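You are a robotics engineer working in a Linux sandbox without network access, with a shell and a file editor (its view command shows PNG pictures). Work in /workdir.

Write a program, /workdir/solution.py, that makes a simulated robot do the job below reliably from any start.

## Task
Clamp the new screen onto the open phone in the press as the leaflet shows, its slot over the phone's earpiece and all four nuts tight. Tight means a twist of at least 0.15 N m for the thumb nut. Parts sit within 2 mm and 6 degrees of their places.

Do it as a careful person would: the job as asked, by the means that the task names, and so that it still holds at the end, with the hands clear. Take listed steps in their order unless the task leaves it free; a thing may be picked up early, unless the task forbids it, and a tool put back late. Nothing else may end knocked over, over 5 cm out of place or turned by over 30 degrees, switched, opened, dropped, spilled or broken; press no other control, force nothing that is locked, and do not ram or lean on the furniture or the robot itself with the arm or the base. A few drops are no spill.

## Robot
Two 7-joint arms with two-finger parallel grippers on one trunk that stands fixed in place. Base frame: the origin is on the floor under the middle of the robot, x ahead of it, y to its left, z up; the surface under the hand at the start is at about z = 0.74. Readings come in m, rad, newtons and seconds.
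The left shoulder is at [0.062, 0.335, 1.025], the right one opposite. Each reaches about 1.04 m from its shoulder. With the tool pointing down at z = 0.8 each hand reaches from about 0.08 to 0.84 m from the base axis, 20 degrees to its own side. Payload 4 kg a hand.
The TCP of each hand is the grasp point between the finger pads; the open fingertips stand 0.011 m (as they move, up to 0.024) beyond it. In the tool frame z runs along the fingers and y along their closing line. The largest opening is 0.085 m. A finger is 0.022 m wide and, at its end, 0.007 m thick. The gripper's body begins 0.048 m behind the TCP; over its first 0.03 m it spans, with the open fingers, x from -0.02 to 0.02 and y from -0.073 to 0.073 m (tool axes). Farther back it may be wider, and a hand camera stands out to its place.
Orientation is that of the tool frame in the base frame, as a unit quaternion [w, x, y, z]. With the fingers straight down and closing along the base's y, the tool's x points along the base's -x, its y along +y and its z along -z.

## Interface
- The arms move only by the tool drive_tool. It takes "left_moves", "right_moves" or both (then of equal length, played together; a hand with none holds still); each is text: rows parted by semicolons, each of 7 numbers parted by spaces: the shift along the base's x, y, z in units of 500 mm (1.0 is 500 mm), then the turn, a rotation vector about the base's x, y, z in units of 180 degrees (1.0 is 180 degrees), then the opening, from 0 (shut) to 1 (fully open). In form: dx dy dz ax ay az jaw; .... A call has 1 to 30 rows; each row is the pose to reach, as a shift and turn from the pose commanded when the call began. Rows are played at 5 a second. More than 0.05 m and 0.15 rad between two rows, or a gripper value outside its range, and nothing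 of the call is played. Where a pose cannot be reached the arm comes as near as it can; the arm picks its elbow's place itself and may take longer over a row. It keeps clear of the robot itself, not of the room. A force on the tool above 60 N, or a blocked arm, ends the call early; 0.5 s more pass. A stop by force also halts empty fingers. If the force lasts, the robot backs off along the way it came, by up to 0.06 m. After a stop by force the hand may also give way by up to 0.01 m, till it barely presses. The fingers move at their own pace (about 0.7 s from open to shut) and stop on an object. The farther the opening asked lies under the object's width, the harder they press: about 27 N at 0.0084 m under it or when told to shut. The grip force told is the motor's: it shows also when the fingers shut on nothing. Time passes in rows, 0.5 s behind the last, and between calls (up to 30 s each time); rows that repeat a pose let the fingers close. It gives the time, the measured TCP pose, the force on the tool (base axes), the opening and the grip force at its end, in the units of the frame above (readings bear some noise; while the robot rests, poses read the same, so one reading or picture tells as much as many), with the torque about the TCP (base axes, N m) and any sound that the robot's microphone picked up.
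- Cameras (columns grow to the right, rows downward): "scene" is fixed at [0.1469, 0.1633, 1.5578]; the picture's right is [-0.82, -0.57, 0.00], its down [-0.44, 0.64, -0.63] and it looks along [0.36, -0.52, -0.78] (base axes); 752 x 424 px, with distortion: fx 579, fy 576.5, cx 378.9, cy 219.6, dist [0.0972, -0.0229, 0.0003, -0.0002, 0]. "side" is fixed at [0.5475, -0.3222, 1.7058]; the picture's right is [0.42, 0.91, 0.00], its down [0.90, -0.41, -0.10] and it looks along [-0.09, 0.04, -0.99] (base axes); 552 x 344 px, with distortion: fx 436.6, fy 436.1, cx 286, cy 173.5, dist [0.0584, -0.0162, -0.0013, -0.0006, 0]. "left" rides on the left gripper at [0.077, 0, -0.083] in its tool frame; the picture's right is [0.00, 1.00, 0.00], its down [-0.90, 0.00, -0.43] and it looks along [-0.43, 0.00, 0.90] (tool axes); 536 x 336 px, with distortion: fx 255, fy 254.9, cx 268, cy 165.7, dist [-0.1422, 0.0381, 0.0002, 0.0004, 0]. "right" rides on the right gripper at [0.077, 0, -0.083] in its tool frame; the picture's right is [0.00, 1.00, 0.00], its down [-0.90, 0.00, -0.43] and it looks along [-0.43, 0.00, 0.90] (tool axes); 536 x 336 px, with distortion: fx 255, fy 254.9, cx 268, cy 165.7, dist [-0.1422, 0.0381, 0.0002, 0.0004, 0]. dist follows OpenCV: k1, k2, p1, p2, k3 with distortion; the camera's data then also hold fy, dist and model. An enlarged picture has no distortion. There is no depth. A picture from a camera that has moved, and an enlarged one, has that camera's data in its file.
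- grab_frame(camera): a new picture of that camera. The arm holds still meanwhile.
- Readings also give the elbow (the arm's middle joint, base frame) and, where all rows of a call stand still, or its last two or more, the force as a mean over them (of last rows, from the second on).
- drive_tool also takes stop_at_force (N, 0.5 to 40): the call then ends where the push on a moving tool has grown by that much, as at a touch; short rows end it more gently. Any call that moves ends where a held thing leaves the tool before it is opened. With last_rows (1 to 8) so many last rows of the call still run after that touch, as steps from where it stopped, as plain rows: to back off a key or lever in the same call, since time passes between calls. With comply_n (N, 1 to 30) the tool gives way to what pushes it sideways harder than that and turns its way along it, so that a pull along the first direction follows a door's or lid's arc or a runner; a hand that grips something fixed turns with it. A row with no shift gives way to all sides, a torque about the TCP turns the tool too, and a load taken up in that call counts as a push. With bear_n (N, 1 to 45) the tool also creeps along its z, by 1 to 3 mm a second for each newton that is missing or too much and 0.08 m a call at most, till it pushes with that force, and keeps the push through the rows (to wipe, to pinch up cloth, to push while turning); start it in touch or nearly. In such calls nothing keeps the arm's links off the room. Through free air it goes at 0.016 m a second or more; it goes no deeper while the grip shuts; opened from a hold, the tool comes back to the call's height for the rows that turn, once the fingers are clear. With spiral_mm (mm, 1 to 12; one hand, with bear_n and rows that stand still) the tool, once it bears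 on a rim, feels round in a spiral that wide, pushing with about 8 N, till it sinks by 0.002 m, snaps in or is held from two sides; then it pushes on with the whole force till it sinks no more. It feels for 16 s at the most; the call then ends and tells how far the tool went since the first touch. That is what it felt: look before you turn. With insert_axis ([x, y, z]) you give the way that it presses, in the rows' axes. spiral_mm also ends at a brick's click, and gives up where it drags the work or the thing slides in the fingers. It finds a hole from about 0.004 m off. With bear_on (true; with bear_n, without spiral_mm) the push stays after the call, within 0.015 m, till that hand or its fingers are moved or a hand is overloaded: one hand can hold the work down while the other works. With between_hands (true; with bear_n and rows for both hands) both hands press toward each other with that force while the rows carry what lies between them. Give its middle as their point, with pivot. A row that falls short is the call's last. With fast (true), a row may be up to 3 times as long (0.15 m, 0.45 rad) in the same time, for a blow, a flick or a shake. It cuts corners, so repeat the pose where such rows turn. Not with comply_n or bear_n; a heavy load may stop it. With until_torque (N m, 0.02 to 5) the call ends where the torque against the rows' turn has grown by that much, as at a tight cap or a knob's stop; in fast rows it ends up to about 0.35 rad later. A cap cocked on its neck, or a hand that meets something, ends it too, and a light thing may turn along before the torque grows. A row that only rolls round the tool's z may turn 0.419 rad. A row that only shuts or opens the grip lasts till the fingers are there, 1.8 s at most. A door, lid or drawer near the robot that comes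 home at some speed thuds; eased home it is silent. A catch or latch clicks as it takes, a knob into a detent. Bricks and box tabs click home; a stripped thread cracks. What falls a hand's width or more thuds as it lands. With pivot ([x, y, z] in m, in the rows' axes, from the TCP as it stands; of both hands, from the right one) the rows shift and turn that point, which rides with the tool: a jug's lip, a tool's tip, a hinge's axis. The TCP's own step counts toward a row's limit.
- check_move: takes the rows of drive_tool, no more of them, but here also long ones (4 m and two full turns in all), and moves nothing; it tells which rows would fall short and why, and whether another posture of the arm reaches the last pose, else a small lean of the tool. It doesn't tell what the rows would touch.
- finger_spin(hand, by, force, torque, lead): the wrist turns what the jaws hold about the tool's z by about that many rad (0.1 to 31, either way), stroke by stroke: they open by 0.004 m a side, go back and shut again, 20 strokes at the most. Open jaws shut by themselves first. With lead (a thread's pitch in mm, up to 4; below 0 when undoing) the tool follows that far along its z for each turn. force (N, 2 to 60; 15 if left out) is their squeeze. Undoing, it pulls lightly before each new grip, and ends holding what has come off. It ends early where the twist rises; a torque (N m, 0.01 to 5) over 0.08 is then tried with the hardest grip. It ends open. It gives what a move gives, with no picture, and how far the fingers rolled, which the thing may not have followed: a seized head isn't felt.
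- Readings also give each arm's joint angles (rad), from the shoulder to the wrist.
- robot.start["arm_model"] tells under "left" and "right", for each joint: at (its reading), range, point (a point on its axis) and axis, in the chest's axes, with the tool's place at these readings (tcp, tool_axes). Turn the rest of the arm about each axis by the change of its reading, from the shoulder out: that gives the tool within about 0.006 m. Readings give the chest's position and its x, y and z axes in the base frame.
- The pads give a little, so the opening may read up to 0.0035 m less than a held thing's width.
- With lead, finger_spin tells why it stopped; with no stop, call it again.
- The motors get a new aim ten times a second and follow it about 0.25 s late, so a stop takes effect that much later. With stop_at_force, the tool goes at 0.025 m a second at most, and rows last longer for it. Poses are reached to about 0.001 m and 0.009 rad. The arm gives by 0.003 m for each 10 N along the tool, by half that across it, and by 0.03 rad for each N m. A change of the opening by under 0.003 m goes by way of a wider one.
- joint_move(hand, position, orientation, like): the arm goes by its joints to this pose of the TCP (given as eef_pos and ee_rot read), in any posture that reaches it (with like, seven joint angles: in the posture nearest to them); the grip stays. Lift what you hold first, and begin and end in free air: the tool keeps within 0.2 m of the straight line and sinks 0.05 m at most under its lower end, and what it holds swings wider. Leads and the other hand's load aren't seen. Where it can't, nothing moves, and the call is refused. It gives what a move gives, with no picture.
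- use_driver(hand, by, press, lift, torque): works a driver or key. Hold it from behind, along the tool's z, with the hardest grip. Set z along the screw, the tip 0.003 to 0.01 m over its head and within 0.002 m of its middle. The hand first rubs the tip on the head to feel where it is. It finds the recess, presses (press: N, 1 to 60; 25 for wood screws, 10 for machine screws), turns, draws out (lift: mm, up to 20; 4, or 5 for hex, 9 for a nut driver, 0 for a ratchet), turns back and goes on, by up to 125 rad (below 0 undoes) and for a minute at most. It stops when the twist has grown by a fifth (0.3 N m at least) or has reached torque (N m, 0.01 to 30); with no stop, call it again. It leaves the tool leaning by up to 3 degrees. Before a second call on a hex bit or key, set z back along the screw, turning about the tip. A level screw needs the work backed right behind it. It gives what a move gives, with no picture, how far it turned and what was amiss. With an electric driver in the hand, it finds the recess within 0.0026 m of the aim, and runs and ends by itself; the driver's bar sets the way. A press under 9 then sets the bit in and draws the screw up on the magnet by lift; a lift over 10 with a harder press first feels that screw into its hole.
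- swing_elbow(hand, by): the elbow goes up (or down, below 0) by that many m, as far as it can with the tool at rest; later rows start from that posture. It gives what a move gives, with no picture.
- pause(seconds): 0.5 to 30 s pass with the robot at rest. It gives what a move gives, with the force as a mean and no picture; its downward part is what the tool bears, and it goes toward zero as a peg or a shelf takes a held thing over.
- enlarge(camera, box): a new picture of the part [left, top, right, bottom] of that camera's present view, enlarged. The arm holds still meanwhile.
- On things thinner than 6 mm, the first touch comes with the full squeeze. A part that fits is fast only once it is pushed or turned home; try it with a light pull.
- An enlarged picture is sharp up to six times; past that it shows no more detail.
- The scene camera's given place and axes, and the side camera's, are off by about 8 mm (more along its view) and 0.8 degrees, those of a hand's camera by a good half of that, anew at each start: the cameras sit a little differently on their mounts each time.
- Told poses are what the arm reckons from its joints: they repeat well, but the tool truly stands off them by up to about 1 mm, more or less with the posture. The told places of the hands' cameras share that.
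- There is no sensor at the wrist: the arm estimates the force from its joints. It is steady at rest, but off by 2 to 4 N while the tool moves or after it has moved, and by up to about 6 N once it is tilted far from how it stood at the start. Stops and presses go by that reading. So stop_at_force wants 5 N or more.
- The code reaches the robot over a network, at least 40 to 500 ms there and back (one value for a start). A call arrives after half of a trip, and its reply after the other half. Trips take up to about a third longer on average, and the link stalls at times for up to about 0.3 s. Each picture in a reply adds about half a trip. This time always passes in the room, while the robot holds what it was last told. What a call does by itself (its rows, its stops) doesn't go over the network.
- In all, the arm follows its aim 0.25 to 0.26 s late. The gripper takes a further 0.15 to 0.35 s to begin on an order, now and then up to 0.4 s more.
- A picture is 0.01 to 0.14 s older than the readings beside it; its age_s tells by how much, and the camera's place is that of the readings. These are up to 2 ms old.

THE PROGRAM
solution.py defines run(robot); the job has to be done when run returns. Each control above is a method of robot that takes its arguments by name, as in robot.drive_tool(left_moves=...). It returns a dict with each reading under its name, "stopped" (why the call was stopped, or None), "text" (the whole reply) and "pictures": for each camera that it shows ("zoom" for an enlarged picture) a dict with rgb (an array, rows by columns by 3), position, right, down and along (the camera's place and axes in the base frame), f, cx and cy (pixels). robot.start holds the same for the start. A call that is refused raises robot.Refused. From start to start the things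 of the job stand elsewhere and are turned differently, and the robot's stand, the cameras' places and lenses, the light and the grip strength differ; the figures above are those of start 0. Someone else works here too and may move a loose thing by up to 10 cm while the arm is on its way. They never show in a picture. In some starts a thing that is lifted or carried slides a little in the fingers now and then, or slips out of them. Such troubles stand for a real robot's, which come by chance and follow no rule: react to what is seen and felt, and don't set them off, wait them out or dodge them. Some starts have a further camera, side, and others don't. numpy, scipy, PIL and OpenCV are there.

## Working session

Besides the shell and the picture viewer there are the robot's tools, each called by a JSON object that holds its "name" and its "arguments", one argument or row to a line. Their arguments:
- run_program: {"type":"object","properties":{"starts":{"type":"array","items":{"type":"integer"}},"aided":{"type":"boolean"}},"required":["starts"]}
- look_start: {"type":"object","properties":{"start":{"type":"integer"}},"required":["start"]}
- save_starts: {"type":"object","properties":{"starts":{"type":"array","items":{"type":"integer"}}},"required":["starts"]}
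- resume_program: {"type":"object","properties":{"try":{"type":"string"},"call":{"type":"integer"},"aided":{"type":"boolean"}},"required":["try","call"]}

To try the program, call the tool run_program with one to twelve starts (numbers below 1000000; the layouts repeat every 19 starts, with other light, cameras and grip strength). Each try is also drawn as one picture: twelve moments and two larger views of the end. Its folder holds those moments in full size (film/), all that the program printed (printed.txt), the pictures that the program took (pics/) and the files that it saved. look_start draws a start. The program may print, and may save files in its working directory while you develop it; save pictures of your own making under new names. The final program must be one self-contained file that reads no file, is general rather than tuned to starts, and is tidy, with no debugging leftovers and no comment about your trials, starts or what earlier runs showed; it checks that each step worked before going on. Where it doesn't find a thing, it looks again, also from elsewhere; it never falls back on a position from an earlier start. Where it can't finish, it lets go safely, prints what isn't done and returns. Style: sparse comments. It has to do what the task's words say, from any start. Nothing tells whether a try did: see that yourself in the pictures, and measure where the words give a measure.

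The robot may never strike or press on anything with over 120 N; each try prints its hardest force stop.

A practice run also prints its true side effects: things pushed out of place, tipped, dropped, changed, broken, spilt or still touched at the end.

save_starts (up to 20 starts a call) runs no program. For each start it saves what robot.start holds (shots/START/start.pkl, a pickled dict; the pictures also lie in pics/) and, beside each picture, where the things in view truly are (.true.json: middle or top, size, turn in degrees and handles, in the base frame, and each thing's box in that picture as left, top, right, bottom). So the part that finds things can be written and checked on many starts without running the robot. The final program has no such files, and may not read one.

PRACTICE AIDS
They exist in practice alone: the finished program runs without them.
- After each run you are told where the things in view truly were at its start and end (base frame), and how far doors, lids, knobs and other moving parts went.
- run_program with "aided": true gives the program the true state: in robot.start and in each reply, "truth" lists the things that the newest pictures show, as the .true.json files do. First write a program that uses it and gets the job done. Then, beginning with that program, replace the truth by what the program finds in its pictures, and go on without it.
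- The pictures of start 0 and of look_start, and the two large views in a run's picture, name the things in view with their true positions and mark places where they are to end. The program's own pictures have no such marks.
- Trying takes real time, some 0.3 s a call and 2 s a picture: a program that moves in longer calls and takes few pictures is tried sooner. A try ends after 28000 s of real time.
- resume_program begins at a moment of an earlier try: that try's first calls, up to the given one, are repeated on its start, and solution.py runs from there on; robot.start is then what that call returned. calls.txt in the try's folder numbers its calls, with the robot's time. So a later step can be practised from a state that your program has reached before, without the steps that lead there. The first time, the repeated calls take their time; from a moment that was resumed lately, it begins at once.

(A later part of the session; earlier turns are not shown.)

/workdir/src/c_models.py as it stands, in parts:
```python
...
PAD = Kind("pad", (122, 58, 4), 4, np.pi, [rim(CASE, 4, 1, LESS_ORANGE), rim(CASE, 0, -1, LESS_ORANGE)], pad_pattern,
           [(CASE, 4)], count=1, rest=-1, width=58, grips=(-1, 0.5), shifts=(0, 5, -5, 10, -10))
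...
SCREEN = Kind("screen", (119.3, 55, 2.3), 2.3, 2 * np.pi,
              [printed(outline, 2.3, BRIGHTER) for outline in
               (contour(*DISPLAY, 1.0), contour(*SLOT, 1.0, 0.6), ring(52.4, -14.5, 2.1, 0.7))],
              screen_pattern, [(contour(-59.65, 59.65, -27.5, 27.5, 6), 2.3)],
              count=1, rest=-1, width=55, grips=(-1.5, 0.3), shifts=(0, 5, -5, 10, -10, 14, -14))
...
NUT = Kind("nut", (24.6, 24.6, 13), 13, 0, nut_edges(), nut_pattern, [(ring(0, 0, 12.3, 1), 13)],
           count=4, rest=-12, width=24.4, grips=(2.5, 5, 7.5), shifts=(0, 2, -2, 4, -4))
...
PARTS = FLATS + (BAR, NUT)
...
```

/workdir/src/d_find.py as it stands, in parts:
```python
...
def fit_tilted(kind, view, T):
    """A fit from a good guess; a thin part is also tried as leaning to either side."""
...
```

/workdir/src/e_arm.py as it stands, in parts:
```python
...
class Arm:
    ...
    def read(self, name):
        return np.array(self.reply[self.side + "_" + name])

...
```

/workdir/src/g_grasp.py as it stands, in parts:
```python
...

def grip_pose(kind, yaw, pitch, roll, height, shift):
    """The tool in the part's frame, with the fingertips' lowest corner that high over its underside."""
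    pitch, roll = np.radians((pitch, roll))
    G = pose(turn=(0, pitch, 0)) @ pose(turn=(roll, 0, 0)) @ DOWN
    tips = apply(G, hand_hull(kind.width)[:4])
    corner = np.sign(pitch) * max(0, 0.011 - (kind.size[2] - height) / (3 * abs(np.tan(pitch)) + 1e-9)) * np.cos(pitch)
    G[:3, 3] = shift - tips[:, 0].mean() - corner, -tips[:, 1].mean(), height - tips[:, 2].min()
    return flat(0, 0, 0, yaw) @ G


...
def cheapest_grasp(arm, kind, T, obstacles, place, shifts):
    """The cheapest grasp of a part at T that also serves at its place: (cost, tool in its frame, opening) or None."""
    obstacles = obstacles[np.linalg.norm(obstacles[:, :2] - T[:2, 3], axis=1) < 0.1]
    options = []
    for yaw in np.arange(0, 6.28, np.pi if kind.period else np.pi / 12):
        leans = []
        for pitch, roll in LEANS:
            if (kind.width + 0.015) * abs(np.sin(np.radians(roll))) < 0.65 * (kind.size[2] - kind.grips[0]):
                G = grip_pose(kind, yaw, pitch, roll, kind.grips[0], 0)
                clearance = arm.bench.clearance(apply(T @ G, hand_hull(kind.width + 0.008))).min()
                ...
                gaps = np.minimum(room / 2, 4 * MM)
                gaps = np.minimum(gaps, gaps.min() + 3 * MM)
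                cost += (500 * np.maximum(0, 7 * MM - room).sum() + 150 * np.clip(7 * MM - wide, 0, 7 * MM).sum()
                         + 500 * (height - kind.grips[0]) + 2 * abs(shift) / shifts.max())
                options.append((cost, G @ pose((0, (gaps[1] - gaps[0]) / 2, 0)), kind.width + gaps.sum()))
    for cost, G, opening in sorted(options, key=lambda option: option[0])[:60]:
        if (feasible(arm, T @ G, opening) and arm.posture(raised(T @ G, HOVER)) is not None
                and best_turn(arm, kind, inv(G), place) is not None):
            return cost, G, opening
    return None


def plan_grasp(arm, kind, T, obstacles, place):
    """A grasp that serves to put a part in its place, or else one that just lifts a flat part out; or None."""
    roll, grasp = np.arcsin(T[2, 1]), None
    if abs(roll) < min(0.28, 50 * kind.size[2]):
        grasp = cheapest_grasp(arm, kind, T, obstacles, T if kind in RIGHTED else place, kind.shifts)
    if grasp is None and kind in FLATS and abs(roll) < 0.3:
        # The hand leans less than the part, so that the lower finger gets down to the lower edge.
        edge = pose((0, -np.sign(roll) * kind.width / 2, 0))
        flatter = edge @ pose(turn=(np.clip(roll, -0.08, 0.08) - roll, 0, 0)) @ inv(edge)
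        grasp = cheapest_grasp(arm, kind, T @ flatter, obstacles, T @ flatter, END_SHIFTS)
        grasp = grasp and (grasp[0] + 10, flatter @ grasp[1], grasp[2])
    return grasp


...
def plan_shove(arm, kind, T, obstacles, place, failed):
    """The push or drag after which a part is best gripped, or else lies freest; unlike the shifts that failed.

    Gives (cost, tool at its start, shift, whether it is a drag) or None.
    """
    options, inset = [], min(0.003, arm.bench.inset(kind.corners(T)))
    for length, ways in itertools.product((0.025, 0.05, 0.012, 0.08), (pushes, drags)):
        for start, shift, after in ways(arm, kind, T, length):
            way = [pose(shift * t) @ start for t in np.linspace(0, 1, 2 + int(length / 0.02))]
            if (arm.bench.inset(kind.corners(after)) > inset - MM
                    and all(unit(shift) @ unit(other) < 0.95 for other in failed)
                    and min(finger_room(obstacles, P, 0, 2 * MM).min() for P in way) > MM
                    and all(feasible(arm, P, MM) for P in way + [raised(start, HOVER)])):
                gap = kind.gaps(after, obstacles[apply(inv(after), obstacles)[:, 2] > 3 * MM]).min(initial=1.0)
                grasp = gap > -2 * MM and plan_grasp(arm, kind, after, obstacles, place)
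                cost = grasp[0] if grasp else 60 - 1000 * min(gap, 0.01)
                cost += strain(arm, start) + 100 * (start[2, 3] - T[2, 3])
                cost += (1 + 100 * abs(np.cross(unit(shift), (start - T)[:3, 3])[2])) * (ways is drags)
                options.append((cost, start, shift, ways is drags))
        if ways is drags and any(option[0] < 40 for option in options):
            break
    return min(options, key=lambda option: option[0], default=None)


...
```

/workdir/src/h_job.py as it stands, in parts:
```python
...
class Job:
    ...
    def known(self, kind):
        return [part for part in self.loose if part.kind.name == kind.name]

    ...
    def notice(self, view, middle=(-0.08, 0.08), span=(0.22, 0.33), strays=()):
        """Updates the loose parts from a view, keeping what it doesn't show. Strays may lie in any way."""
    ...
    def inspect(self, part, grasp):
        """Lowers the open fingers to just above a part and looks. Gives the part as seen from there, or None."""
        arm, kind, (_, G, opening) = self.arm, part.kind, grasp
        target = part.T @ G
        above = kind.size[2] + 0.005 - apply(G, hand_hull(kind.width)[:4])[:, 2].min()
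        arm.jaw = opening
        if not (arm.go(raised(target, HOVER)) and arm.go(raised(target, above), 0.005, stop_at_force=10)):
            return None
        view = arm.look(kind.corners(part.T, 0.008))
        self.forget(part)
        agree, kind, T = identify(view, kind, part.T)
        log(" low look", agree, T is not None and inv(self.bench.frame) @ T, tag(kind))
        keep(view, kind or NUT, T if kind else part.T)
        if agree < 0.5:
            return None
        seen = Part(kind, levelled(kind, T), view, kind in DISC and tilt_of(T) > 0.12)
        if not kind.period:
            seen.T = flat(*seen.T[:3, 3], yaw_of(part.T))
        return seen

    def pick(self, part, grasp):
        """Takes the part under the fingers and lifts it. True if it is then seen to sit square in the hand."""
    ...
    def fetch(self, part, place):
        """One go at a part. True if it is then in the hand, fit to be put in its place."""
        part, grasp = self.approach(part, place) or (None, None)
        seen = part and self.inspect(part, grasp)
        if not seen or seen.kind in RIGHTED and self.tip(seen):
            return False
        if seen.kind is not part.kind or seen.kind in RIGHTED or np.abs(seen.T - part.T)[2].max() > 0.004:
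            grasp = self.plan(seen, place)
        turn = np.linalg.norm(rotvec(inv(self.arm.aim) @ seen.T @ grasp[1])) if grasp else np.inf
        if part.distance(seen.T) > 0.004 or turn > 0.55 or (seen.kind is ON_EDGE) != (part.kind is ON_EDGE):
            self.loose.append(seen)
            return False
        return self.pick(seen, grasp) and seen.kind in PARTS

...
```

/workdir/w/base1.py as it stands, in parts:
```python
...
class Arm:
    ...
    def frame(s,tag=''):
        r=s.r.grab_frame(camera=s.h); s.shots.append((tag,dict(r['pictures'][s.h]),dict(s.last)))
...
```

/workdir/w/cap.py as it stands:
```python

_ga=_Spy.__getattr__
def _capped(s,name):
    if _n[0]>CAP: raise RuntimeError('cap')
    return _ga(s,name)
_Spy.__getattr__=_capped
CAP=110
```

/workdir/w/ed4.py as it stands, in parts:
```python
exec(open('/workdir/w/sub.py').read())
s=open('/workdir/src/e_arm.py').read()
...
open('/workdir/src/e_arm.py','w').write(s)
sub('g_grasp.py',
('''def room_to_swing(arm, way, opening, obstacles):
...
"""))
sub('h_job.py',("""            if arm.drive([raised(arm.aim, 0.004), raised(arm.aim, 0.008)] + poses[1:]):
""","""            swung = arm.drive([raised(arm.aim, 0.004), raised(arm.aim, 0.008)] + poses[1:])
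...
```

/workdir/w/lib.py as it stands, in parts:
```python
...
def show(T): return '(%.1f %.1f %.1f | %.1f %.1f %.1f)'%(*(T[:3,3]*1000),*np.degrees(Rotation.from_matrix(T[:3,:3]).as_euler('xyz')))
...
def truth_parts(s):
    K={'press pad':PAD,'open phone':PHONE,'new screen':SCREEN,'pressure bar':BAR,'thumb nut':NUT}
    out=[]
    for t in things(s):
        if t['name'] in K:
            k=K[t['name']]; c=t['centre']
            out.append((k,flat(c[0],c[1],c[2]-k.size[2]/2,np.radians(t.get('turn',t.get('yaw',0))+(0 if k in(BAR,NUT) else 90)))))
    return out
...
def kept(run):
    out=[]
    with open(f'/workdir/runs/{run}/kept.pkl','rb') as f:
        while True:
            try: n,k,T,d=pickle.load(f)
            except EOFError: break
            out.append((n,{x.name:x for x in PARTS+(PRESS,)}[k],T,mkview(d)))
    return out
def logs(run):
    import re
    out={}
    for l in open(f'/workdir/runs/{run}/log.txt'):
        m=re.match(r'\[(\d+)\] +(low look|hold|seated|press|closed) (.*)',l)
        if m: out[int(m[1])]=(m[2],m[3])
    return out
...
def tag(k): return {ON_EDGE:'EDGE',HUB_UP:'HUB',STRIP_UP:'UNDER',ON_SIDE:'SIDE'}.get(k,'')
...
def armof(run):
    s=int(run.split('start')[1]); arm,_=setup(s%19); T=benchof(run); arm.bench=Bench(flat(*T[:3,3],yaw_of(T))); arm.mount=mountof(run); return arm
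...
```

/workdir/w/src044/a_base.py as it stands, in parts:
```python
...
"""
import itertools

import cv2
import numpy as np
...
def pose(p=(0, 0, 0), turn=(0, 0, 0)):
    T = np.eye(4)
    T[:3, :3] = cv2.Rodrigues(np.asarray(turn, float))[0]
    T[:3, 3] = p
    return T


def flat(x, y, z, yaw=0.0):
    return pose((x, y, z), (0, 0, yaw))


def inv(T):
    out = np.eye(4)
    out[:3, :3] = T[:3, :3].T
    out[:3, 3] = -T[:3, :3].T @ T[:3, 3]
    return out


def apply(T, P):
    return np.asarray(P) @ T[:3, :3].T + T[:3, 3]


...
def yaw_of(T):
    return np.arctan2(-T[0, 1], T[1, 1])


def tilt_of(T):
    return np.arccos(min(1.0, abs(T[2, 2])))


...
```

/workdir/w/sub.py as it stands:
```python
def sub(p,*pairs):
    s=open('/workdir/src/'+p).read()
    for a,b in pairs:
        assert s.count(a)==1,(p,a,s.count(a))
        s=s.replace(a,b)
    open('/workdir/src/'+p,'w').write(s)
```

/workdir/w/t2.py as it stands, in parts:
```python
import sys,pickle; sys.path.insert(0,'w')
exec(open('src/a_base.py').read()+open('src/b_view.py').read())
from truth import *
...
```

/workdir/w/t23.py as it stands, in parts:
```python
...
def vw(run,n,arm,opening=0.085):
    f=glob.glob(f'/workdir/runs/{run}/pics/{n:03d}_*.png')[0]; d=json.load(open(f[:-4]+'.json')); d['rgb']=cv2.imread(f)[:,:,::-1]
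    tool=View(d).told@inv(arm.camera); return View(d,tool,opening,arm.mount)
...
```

```bash
cd /workdir; cat > /tmp/e.py <<'EOF'
exec(open('/workdir/w/sub.py').read())
sub('a_base.py',("import itertools\n","import itertools\nfrom collections import namedtuple\n"))
sub('g_grasp.py',
('''

def grip_pose(''','''
# tool is the tool's pose in the part's frame. A grasp that isn't final only serves to set the part down elsewhere.
Grasp = namedtuple("Grasp", "cost tool opening final")


def grip_pose('''),
('''    """The cheapest grasp of a part at T that also serves at its place: (cost, tool in its frame, opening) or None."""''','''    """The cheapest grasp of a part at T that also serves at its place, or None."""'''),
("            return cost, G, opening\n","            return Grasp(cost, G, opening, kind in PARTS)\n"),
("grasp and (grasp[0] + 10, flatter @ grasp[1], grasp[2])","grasp and Grasp(grasp.cost + 10, flatter @ grasp.tool, grasp.opening, False)"),
("cost = grasp[0] if grasp","cost = grasp.cost if grasp"))
s=open('/workdir/src/h_job.py').read()
s=s.replace('grasp[0]','grasp.cost').replace('grasp[1]','grasp.tool').replace('grasp[2]','grasp.opening')
s=s.replace("arm, kind, (_, G, opening) = self.arm, part.kind, grasp","arm, kind, G, opening = self.arm, part.kind, grasp.tool, grasp.opening")
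open('/workdir/src/h_job.py','w').write(s)
sub('h_job.py',("self.pick(seen, grasp) and seen.kind in PARTS","self.pick(seen, grasp) and grasp.final"))
EOF
python3 /tmp/e.py; grep -n "grasp\[" src/*; sh build.sh w/quick.py w/resume.py w/x4.py w/x9.py w/cap.py
cat > w/t30.py <<'EOF'
__name__='x'; exec(open('/workdir/w/t23.py').read())
arm=armof('030_start121'); job=Job(arm,arm.bench)
n=[n for n in sorted(int(os.path.basename(f).split('_')[0]) for f in glob.glob('/workdir/runs/030_start121/pics/*.png') if 'zoom' not in f) if n][0]
job.notice(vw('030_start121',n,arm)); print([(k.name,show(inv(arm.bench.frame)@T)) for k,T in truth_parts(121%19)])
arm=armof('044_start140'); job=Job(arm,arm.bench)
for n in (30,33,36,48,54,60,531,582):
    job.loose=[]; L=log; log=lambda *a:None; job.notice(vw('044_start140',n,arm,0.085 if n<200 else 0.03),strays=[NUT]*(n>50)); log=L; print(n,[tag(p.kind)+str(np.round(apply(inv(arm.bench.frame),p.T[:3,3])*1000)) for p in job.known(NUT)])
log=lambda *a:None
import collections; st=collections.defaultdict(list)
for run in sorted(glob.glob('/workdir/runs/02[567]_*')+glob.glob('/workdir/runs/030_*')):
    run=os.path.basename(run); L=logs(run)
    for n,k,T,v in kept(run):
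        if k in (PAD,SCREEN) and L.get(n,('',))[0]=='low look':
            T2,a=fit_tilted(k,v,flat(*T[:3,3],yaw_of(T))@pose((0.001,-0.001,0))); st[k.name].append((np.degrees(tilt_of(T2)),a,run,n))
for k,x in st.items(): print(k,len(x),[(round(t,1),round(a,2),r,n) for t,a,r,n in sorted(x)[-5:]],np.percentile([e[1] for e in x],(0,10,50)))
EOF
python3 w/t30.py | cut -c1-420
```

```text
1863 solution.py
(620.5 -254.7 754.0 | 0.0 0.0 0.0)
  notice pad 1 [0.56] (-128.9 -159.2 -1.0 | 0.0 0.0 1.7)
  notice phone 0 []
  notice screen 1 [0.96, 0.18] (24.4 -160.3 -1.0 | 0.0 0.0 -2.6)
  notice bar 2 [0.97, 0.96] (1.5 155.0 -12.0 | 0.0 0.0 102.6) (69.3 168.5 -12.0 | 0.0 0.0 88.8)
  notice nut 4 [0.82, 0.76, 0.75, 0.42, 0.32] (-134.9 -73.5 -12.0 | 0.0 0.0 0.0) (-105.3 11.3 -12.0 | 0.0 0.0 0.0) (-155.1 0.6 -12.0 | 0.0 0.0 -0.0) (-100.3 253.8 -12.0 | 0.0 0.0 -0.0)
[('pad', '(-126.5 -156.6 -1.2 | 0.0 0.0 1.1)'), ('phone', '(-108.0 117.4 -12.6 | 0.0 0.0 5.1)'), ('screen', '(25.5 -158.4 -1.4 | 0.0 0.0 -2.9)'), ('bar', '(1.9 156.6 -12.2 | 0.0 0.0 -77.9)'), ('bar', '(69.9 170.7 -12.2 | 0.0 0.0 -90.9)'), ('nut', '(-153.8 2.3 -11.7 | 0.0 0.0 82.1)'), ('nut', '(-104.8 13.4 -11.7 | 0.0 0.0 7.1)'), ('nut', '(-133.7 -71.6 -11.7 | 0.0 0.0 -120.9)'), ('nut', '(-105.3 261.4 -12.7 | 0.0 0.0 
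30 ['[-134.  -73.  -12.]', '[-104.   12.  -12.]', '[-154.    1.  -12.]']
33 ['[-134.  -73.  -12.]', '[-104.  261.  -12.]']
36 ['[-134.  -74.  -12.]', '[-106.  262.  -15.]', '[-154.    1.  -12.]', '[-104.   11.  -12.]']
48 ['[-134.  -73.  -12.]', '[-104.   11.  -12.]', '[-154.    1.  -12.]', '[-105.  262.  -12.]']
54 ['[-134.  -73.  -12.]', '[-104.   12.  -12.]', '[-101.  255.   -4.]', '[-154.    1.  -12.]']
60 ['[-105.   12.  -12.]', '[-108.  262.  -16.]', '[-154.    1.  -12.]']
531 ['EDGE[ 33. 353. -14.]', '[-105.  261.  -12.]', 'EDGE[ 33. 317.   4.]']
582 ['EDGE[ 33. 353. -13.]', '[-105.  261.  -12.]', 'EDGE[ 33. 318.   3.]']
pad 51 [(np.float64(0.3), np.float64(1.0), '030_start117', 28), (np.float64(0.4), np.float64(0.98), '026_start69', 29), (np.float64(0.5), np.float64(1.0), '030_start122', 28), (np.float64(3.8), np.float64(0.87), '026_start85', 57), (np.float64(8.8), np.float64(0.91), '025_start67', 56)] [0.87 0.91 0.96]
screen 48 [(np.float64(0.3), np.float64(1.0), '030_start113', 78), (np.float64(0.3), np.float64(1.0), '027_start77', 75), (np.float64(0.4), np.float64(1.0), '025_start70', 79), (np.float64(0.4), np.float64(1.0), '030_start117', 76), (np.float64(0.6), np.float64(1.0), '030_start122', 123)] [1. 1. 1.]
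```

{"name": "resume_program", "arguments": {
  "try": "032_start132",
  "call": 141
}}

```text
start 132: the program crashed; ended at 699 s after 111 calls; force stops 0; side effects: none; picture: runs/046_start132/film.png
truly, at the start (base frame, m): press pad middle [0.459, -0.375, 0.755], turned -90.0 degrees; open phone middle [0.436, -0.151, 0.746], turned -95.0 degrees; new screen middle [0.611, -0.38, 0.754], turned -94.0 degrees; pressure bar middle [0.628, -0.14, 0.748], turned -90.0 degrees; pressure bar middle [0.5, 0.001, 0.748], turned 13.0 degrees; thumb nut middle [0.558, -0.167, 0.749], turned -69.0 degrees; thumb nut middle [0.417, -0.282, 0.749], turned -36.0 degrees; thumb nut middle [0.446, -0.228, 0.749], turned -62.0 degrees; thumb nut middle [0.45, -0.07, 0.749], turned 172.0 degrees; yellow usb plug middle [0.607, 0.053, 0.744], turned -90.0 degrees; long parts mat middle [0.535, -0.378, 0.747], turned -92.0 degrees; yellow patch lead middle [0.488, 0.075, 0.742]; yellow barrel plug middle [0.608, 0.097, 0.745], turned -90.0 degrees; white usb plug middle [0.607, 0.161, 0.744], turned -90.0 degrees; white patch lead middle [0.489, 0.183, 0.742]; white usb-c plug middle [0.608, 0.205, 0.743], turned -90.0 degrees
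truly, at the end (base frame, m): press pad middle [0.57, -0.255, 0.756], turned -90.0 degrees; open phone middle [0.57, -0.255, 0.762], turned -90.0 degrees; new screen middle [0.614, -0.336, 0.752], turned -92.0 degrees; pressure bar middle [0.628, -0.14, 0.748], turned -90.0 degrees; pressure bar middle [0.5, 0.001, 0.748], turned 13.0 degrees; thumb nut middle [0.558, -0.167, 0.749], turned -69.0 degrees; thumb nut middle [0.417, -0.282, 0.749], turned -36.0 degrees; thumb nut middle [0.446, -0.228, 0.749], turned -62.0 degrees; thumb nut middle [0.45, -0.07, 0.749], turned 172.0 degrees; long parts mat middle [0.535, -0.378, 0.747], turned -92.0 degrees; leaflet middle [0.794, -0.264, 0.875], turned -90.0 degrees; blue patch lead middle [0.488, 0.291, 0.743]; white patch lead middle [0.489, 0.183, 0.742]
032_start132 2
Traceback (most recent call last):
  File "solution.py", line 1849, in run
    elif k==2: job.lay_screen(job.fitted[1])
               ~~~~~~~~~~~~~~^^^^^^^^^^^^^^^
  File "solution.py", line 1665, in lay_screen
    screen = self.install(SCREEN, place, RIM_LEVEL + 0.0025, RIM_LEVEL)
  File "solution.py", line 1591, in install
    self.search([kind], last)
    ~~~~~~~~~~~^^^^^^^^^^^^^^
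  File "solution.py", line 1290, in search
    if gaze(self.arm, point, 0.29 - 0.1 * turn, yaw_of(self.bench.frame) + np.pi + turn):
       ~~~~^^^^^^^^^^^^^^^^^^^^^^^^^^^^^^^^^^^^^^^^^^^^^^^^^^^^^^^^^^^^^^^^^^^^^^^^^^^^^
  File "solution.py", line 949, in gaze
    if joints is not None and arm.margins(joints, MAX_OPENING)[0] > 0.01 and arm.travel(T):
                                                                             ~~~~~~~~~~^^^
  File "solution.py", line 803, in travel
    self.reply = self.robot.joint_move(hand=self.side, position=P[:3, 3].tolist(),
                 ^^^^^^^^^^^^^^^^^^^^^
  File "solution.py", line 1860, in _capped
    if _n[0]>CAP: raise RuntimeError('cap')
                  ^^^^^^^^^^^^^^^^^^^^^^^^^
RuntimeError: cap
```

```bash
cd /workdir; d=$(ls -d runs/*start132 | tail -1); echo $d; grep -v "notice \(nut\|bar\)" $d/log.txt | cut -c1-170 | head -80
```

```text
runs/046_start132
[4]   notice screen 1 [0.47] (25.4 -79.2 0.1 | -3.5 -1.2 -0.5)
[6]   notice screen 1 [0.49, 0.13] (25.7 -78.8 0.2 | -3.8 -0.9 -1.0)
[7] install screen 296.3
[11]  seated 0.4333 (-0.5 -0.3 6.2 | 0.0 1.2 -0.0)
[13]  seated 0.4333 (-2.3 2.4 6.5 | -0.1 0.5 -0.1)
[13] install screen 306.8
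[15]   notice screen 1 [0.89, 0.54, 0.46, 0.31, 0.29, 0.28] (24.6 -74.3 -6.6 | 5.6 1.6 -1.6)
[17]   notice screen 1 [0.87, 0.74] (25.9 -73.3 -3.2 | 7.8 0.8 -1.6)
[17]  grasp None None None
[17]  push 21.0096 (67.7 -80.8 22.2 | 180.0 0.0 -1.7) [ 0.02499052 -0.00068848  0.        ] True
[24]  shoved None (92.4 -81.2 23.3 | 180.0 0.1 -1.6) [-0.9 -0.2  4.7]
[26] install screen 347.9
[30]   notice screen 1 [0.83, 0.8, 0.79, 0.79, 0.35, 0.32] (48.4 -74.8 -1.0 | 0.0 0.0 -1.4)
[33]   notice screen 1 [0.89, 0.89] (48.3 -74.5 -2.4 | 8.3 0.4 -1.4)
[33]  grasp 20.4179 (50.0 3.2 18.2 | -175.0 -3.0 179.7) 0.0594
[36]   notice screen 1 [0.95, 0.95, 0.27] (48.6 -74.7 -2.2 | 11.6 0.3 -1.5)
[36]  grasp None None None
[36]  push 58.9331 (90.5 -82.2 22.8 | 180.0 0.0 -1.6) [-0.01199584  0.00031578  0.        ] True
[43]  shoved None (80.1 -82.0 23.2 | 179.9 -0.2 -1.6) [ 3.3 -0.5  4.3]
[45] install screen 410.0
[49]   notice screen 1 [0.8, 0.79, 0.78, 0.77, 0.48, 0.46] (38.8 -77.3 -1.0 | 0.0 0.0 1.8)
[52]   notice screen 1 [0.73, 0.73] (39.0 -76.6 -1.0 | 0.0 0.0 1.6)
[52]  grasp None None None
[52]  push 17.5136 (81.2 -81.9 22.7 | 180.0 0.0 1.6) [0.01199481 0.00035272 0.        ] True
[59]  shoved None (93.4 -81.7 23.0 | -179.8 -0.0 1.6) [ 0.  -0.4  3.9]
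[61] install screen 452.3
[65]   notice screen 1 [0.84, 0.82, 0.82, 0.82, 0.4, 0.34] (50.2 -77.4 -1.0 | 0.0 0.0 2.2)
[68]   notice screen 1 [0.8, 0.79] (50.0 -76.8 -3.2 | 5.8 0.4 2.0)
[68]  grasp 13.3768 (48.0 1.9 15.9 | 173.7 -3.0 0.3) 0.063
[68]  push 72.1576 (74.7 -56.8 28.4 | 180.0 0.0 2.0) [-0.00818414 -0.0087761   0.        ] True
[75]  shoved None (66.9 -65.4 27.2 | 180.0 -0.1 2.0) [2.  0.2 2.5]
[77] install screen 492.7
[81]   notice screen 1 [0.91, 0.91, 0.87, 0.85, 0.84, 0.34] (43.4 -80.8 -1.0 | 0.0 0.0 -1.4)
[83]   notice screen 1 [0.93, 0.93, 0.92, 0.92, 0.53, 0.33] (43.1 -80.7 -3.4 | 7.0 0.4 -1.6)
[85]   notice screen 1 [0.87, 0.6, 0.44, 0.32, 0.25, 0.25] (42.8 -81.7 -2.9 | 10.8 0.2 -1.7)
[87]   notice screen 1 [0.6, 0.21, 0.16, 0.11] (43.5 -81.5 -3.1 | 10.8 -0.2 -1.3)
[89]   notice screen 1 [0.6, 0.19, 0.15, 0.15, 0.14, 0.11] (43.4 -80.8 -3.3 | 10.8 -0.1 -1.8)
[91]   notice screen 1 [0.65, 0.65, 0.65, 0.65, 0.65, 0.65] (44.0 -81.1 -1.0 | 0.0 0.0 -1.7)
[93]   notice screen 1 []
[95]   notice screen 1 [0.19, 0.18, 0.13, 0.12, 0.07]
[97]   notice screen 1 [0.92, 0.87, 0.65, 0.62, 0.46, 0.29] (42.6 -81.9 -4.1 | 9.7 0.6 -1.8)
[99]   notice screen 1 [0.65, 0.6, 0.58, 0.58, 0.54, 0.28] (42.9 -82.0 -4.5 | 10.2 0.2 -1.7)
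[101]   notice screen 1 [0.93, 0.92, 0.82, 0.62, 0.5, 0.3] (43.4 -81.2 -4.4 | 8.6 1.1 -1.9)
[103]   notice screen 1 [0.9, 0.65, 0.58, 0.44, 0.24, 0.22] (43.5 -80.8 -3.0 | 10.8 0.2 -1.8)
[105]   notice screen 1 [0.58, 0.28, 0.19, 0.19, 0.18, 0.17] (43.6 -81.4 -2.3 | 11.5 -0.1 -1.6)
[107]   notice screen 1 [0.58, 0.1] (43.8 -81.2 -2.5 | 11.4 -0.2 -1.3)
[109]   notice screen 1 [0.6, 0.41, 0.32, 0.29, 0.23] (43.8 -80.4 -2.1 | 11.0 -0.1 -1.6)
[111]   notice screen 1 [0.6, 0.25, 0.24, 0.15, 0.08, 0.08] (44.0 -80.7 -2.6 | 11.1 -0.1 -1.7)
```

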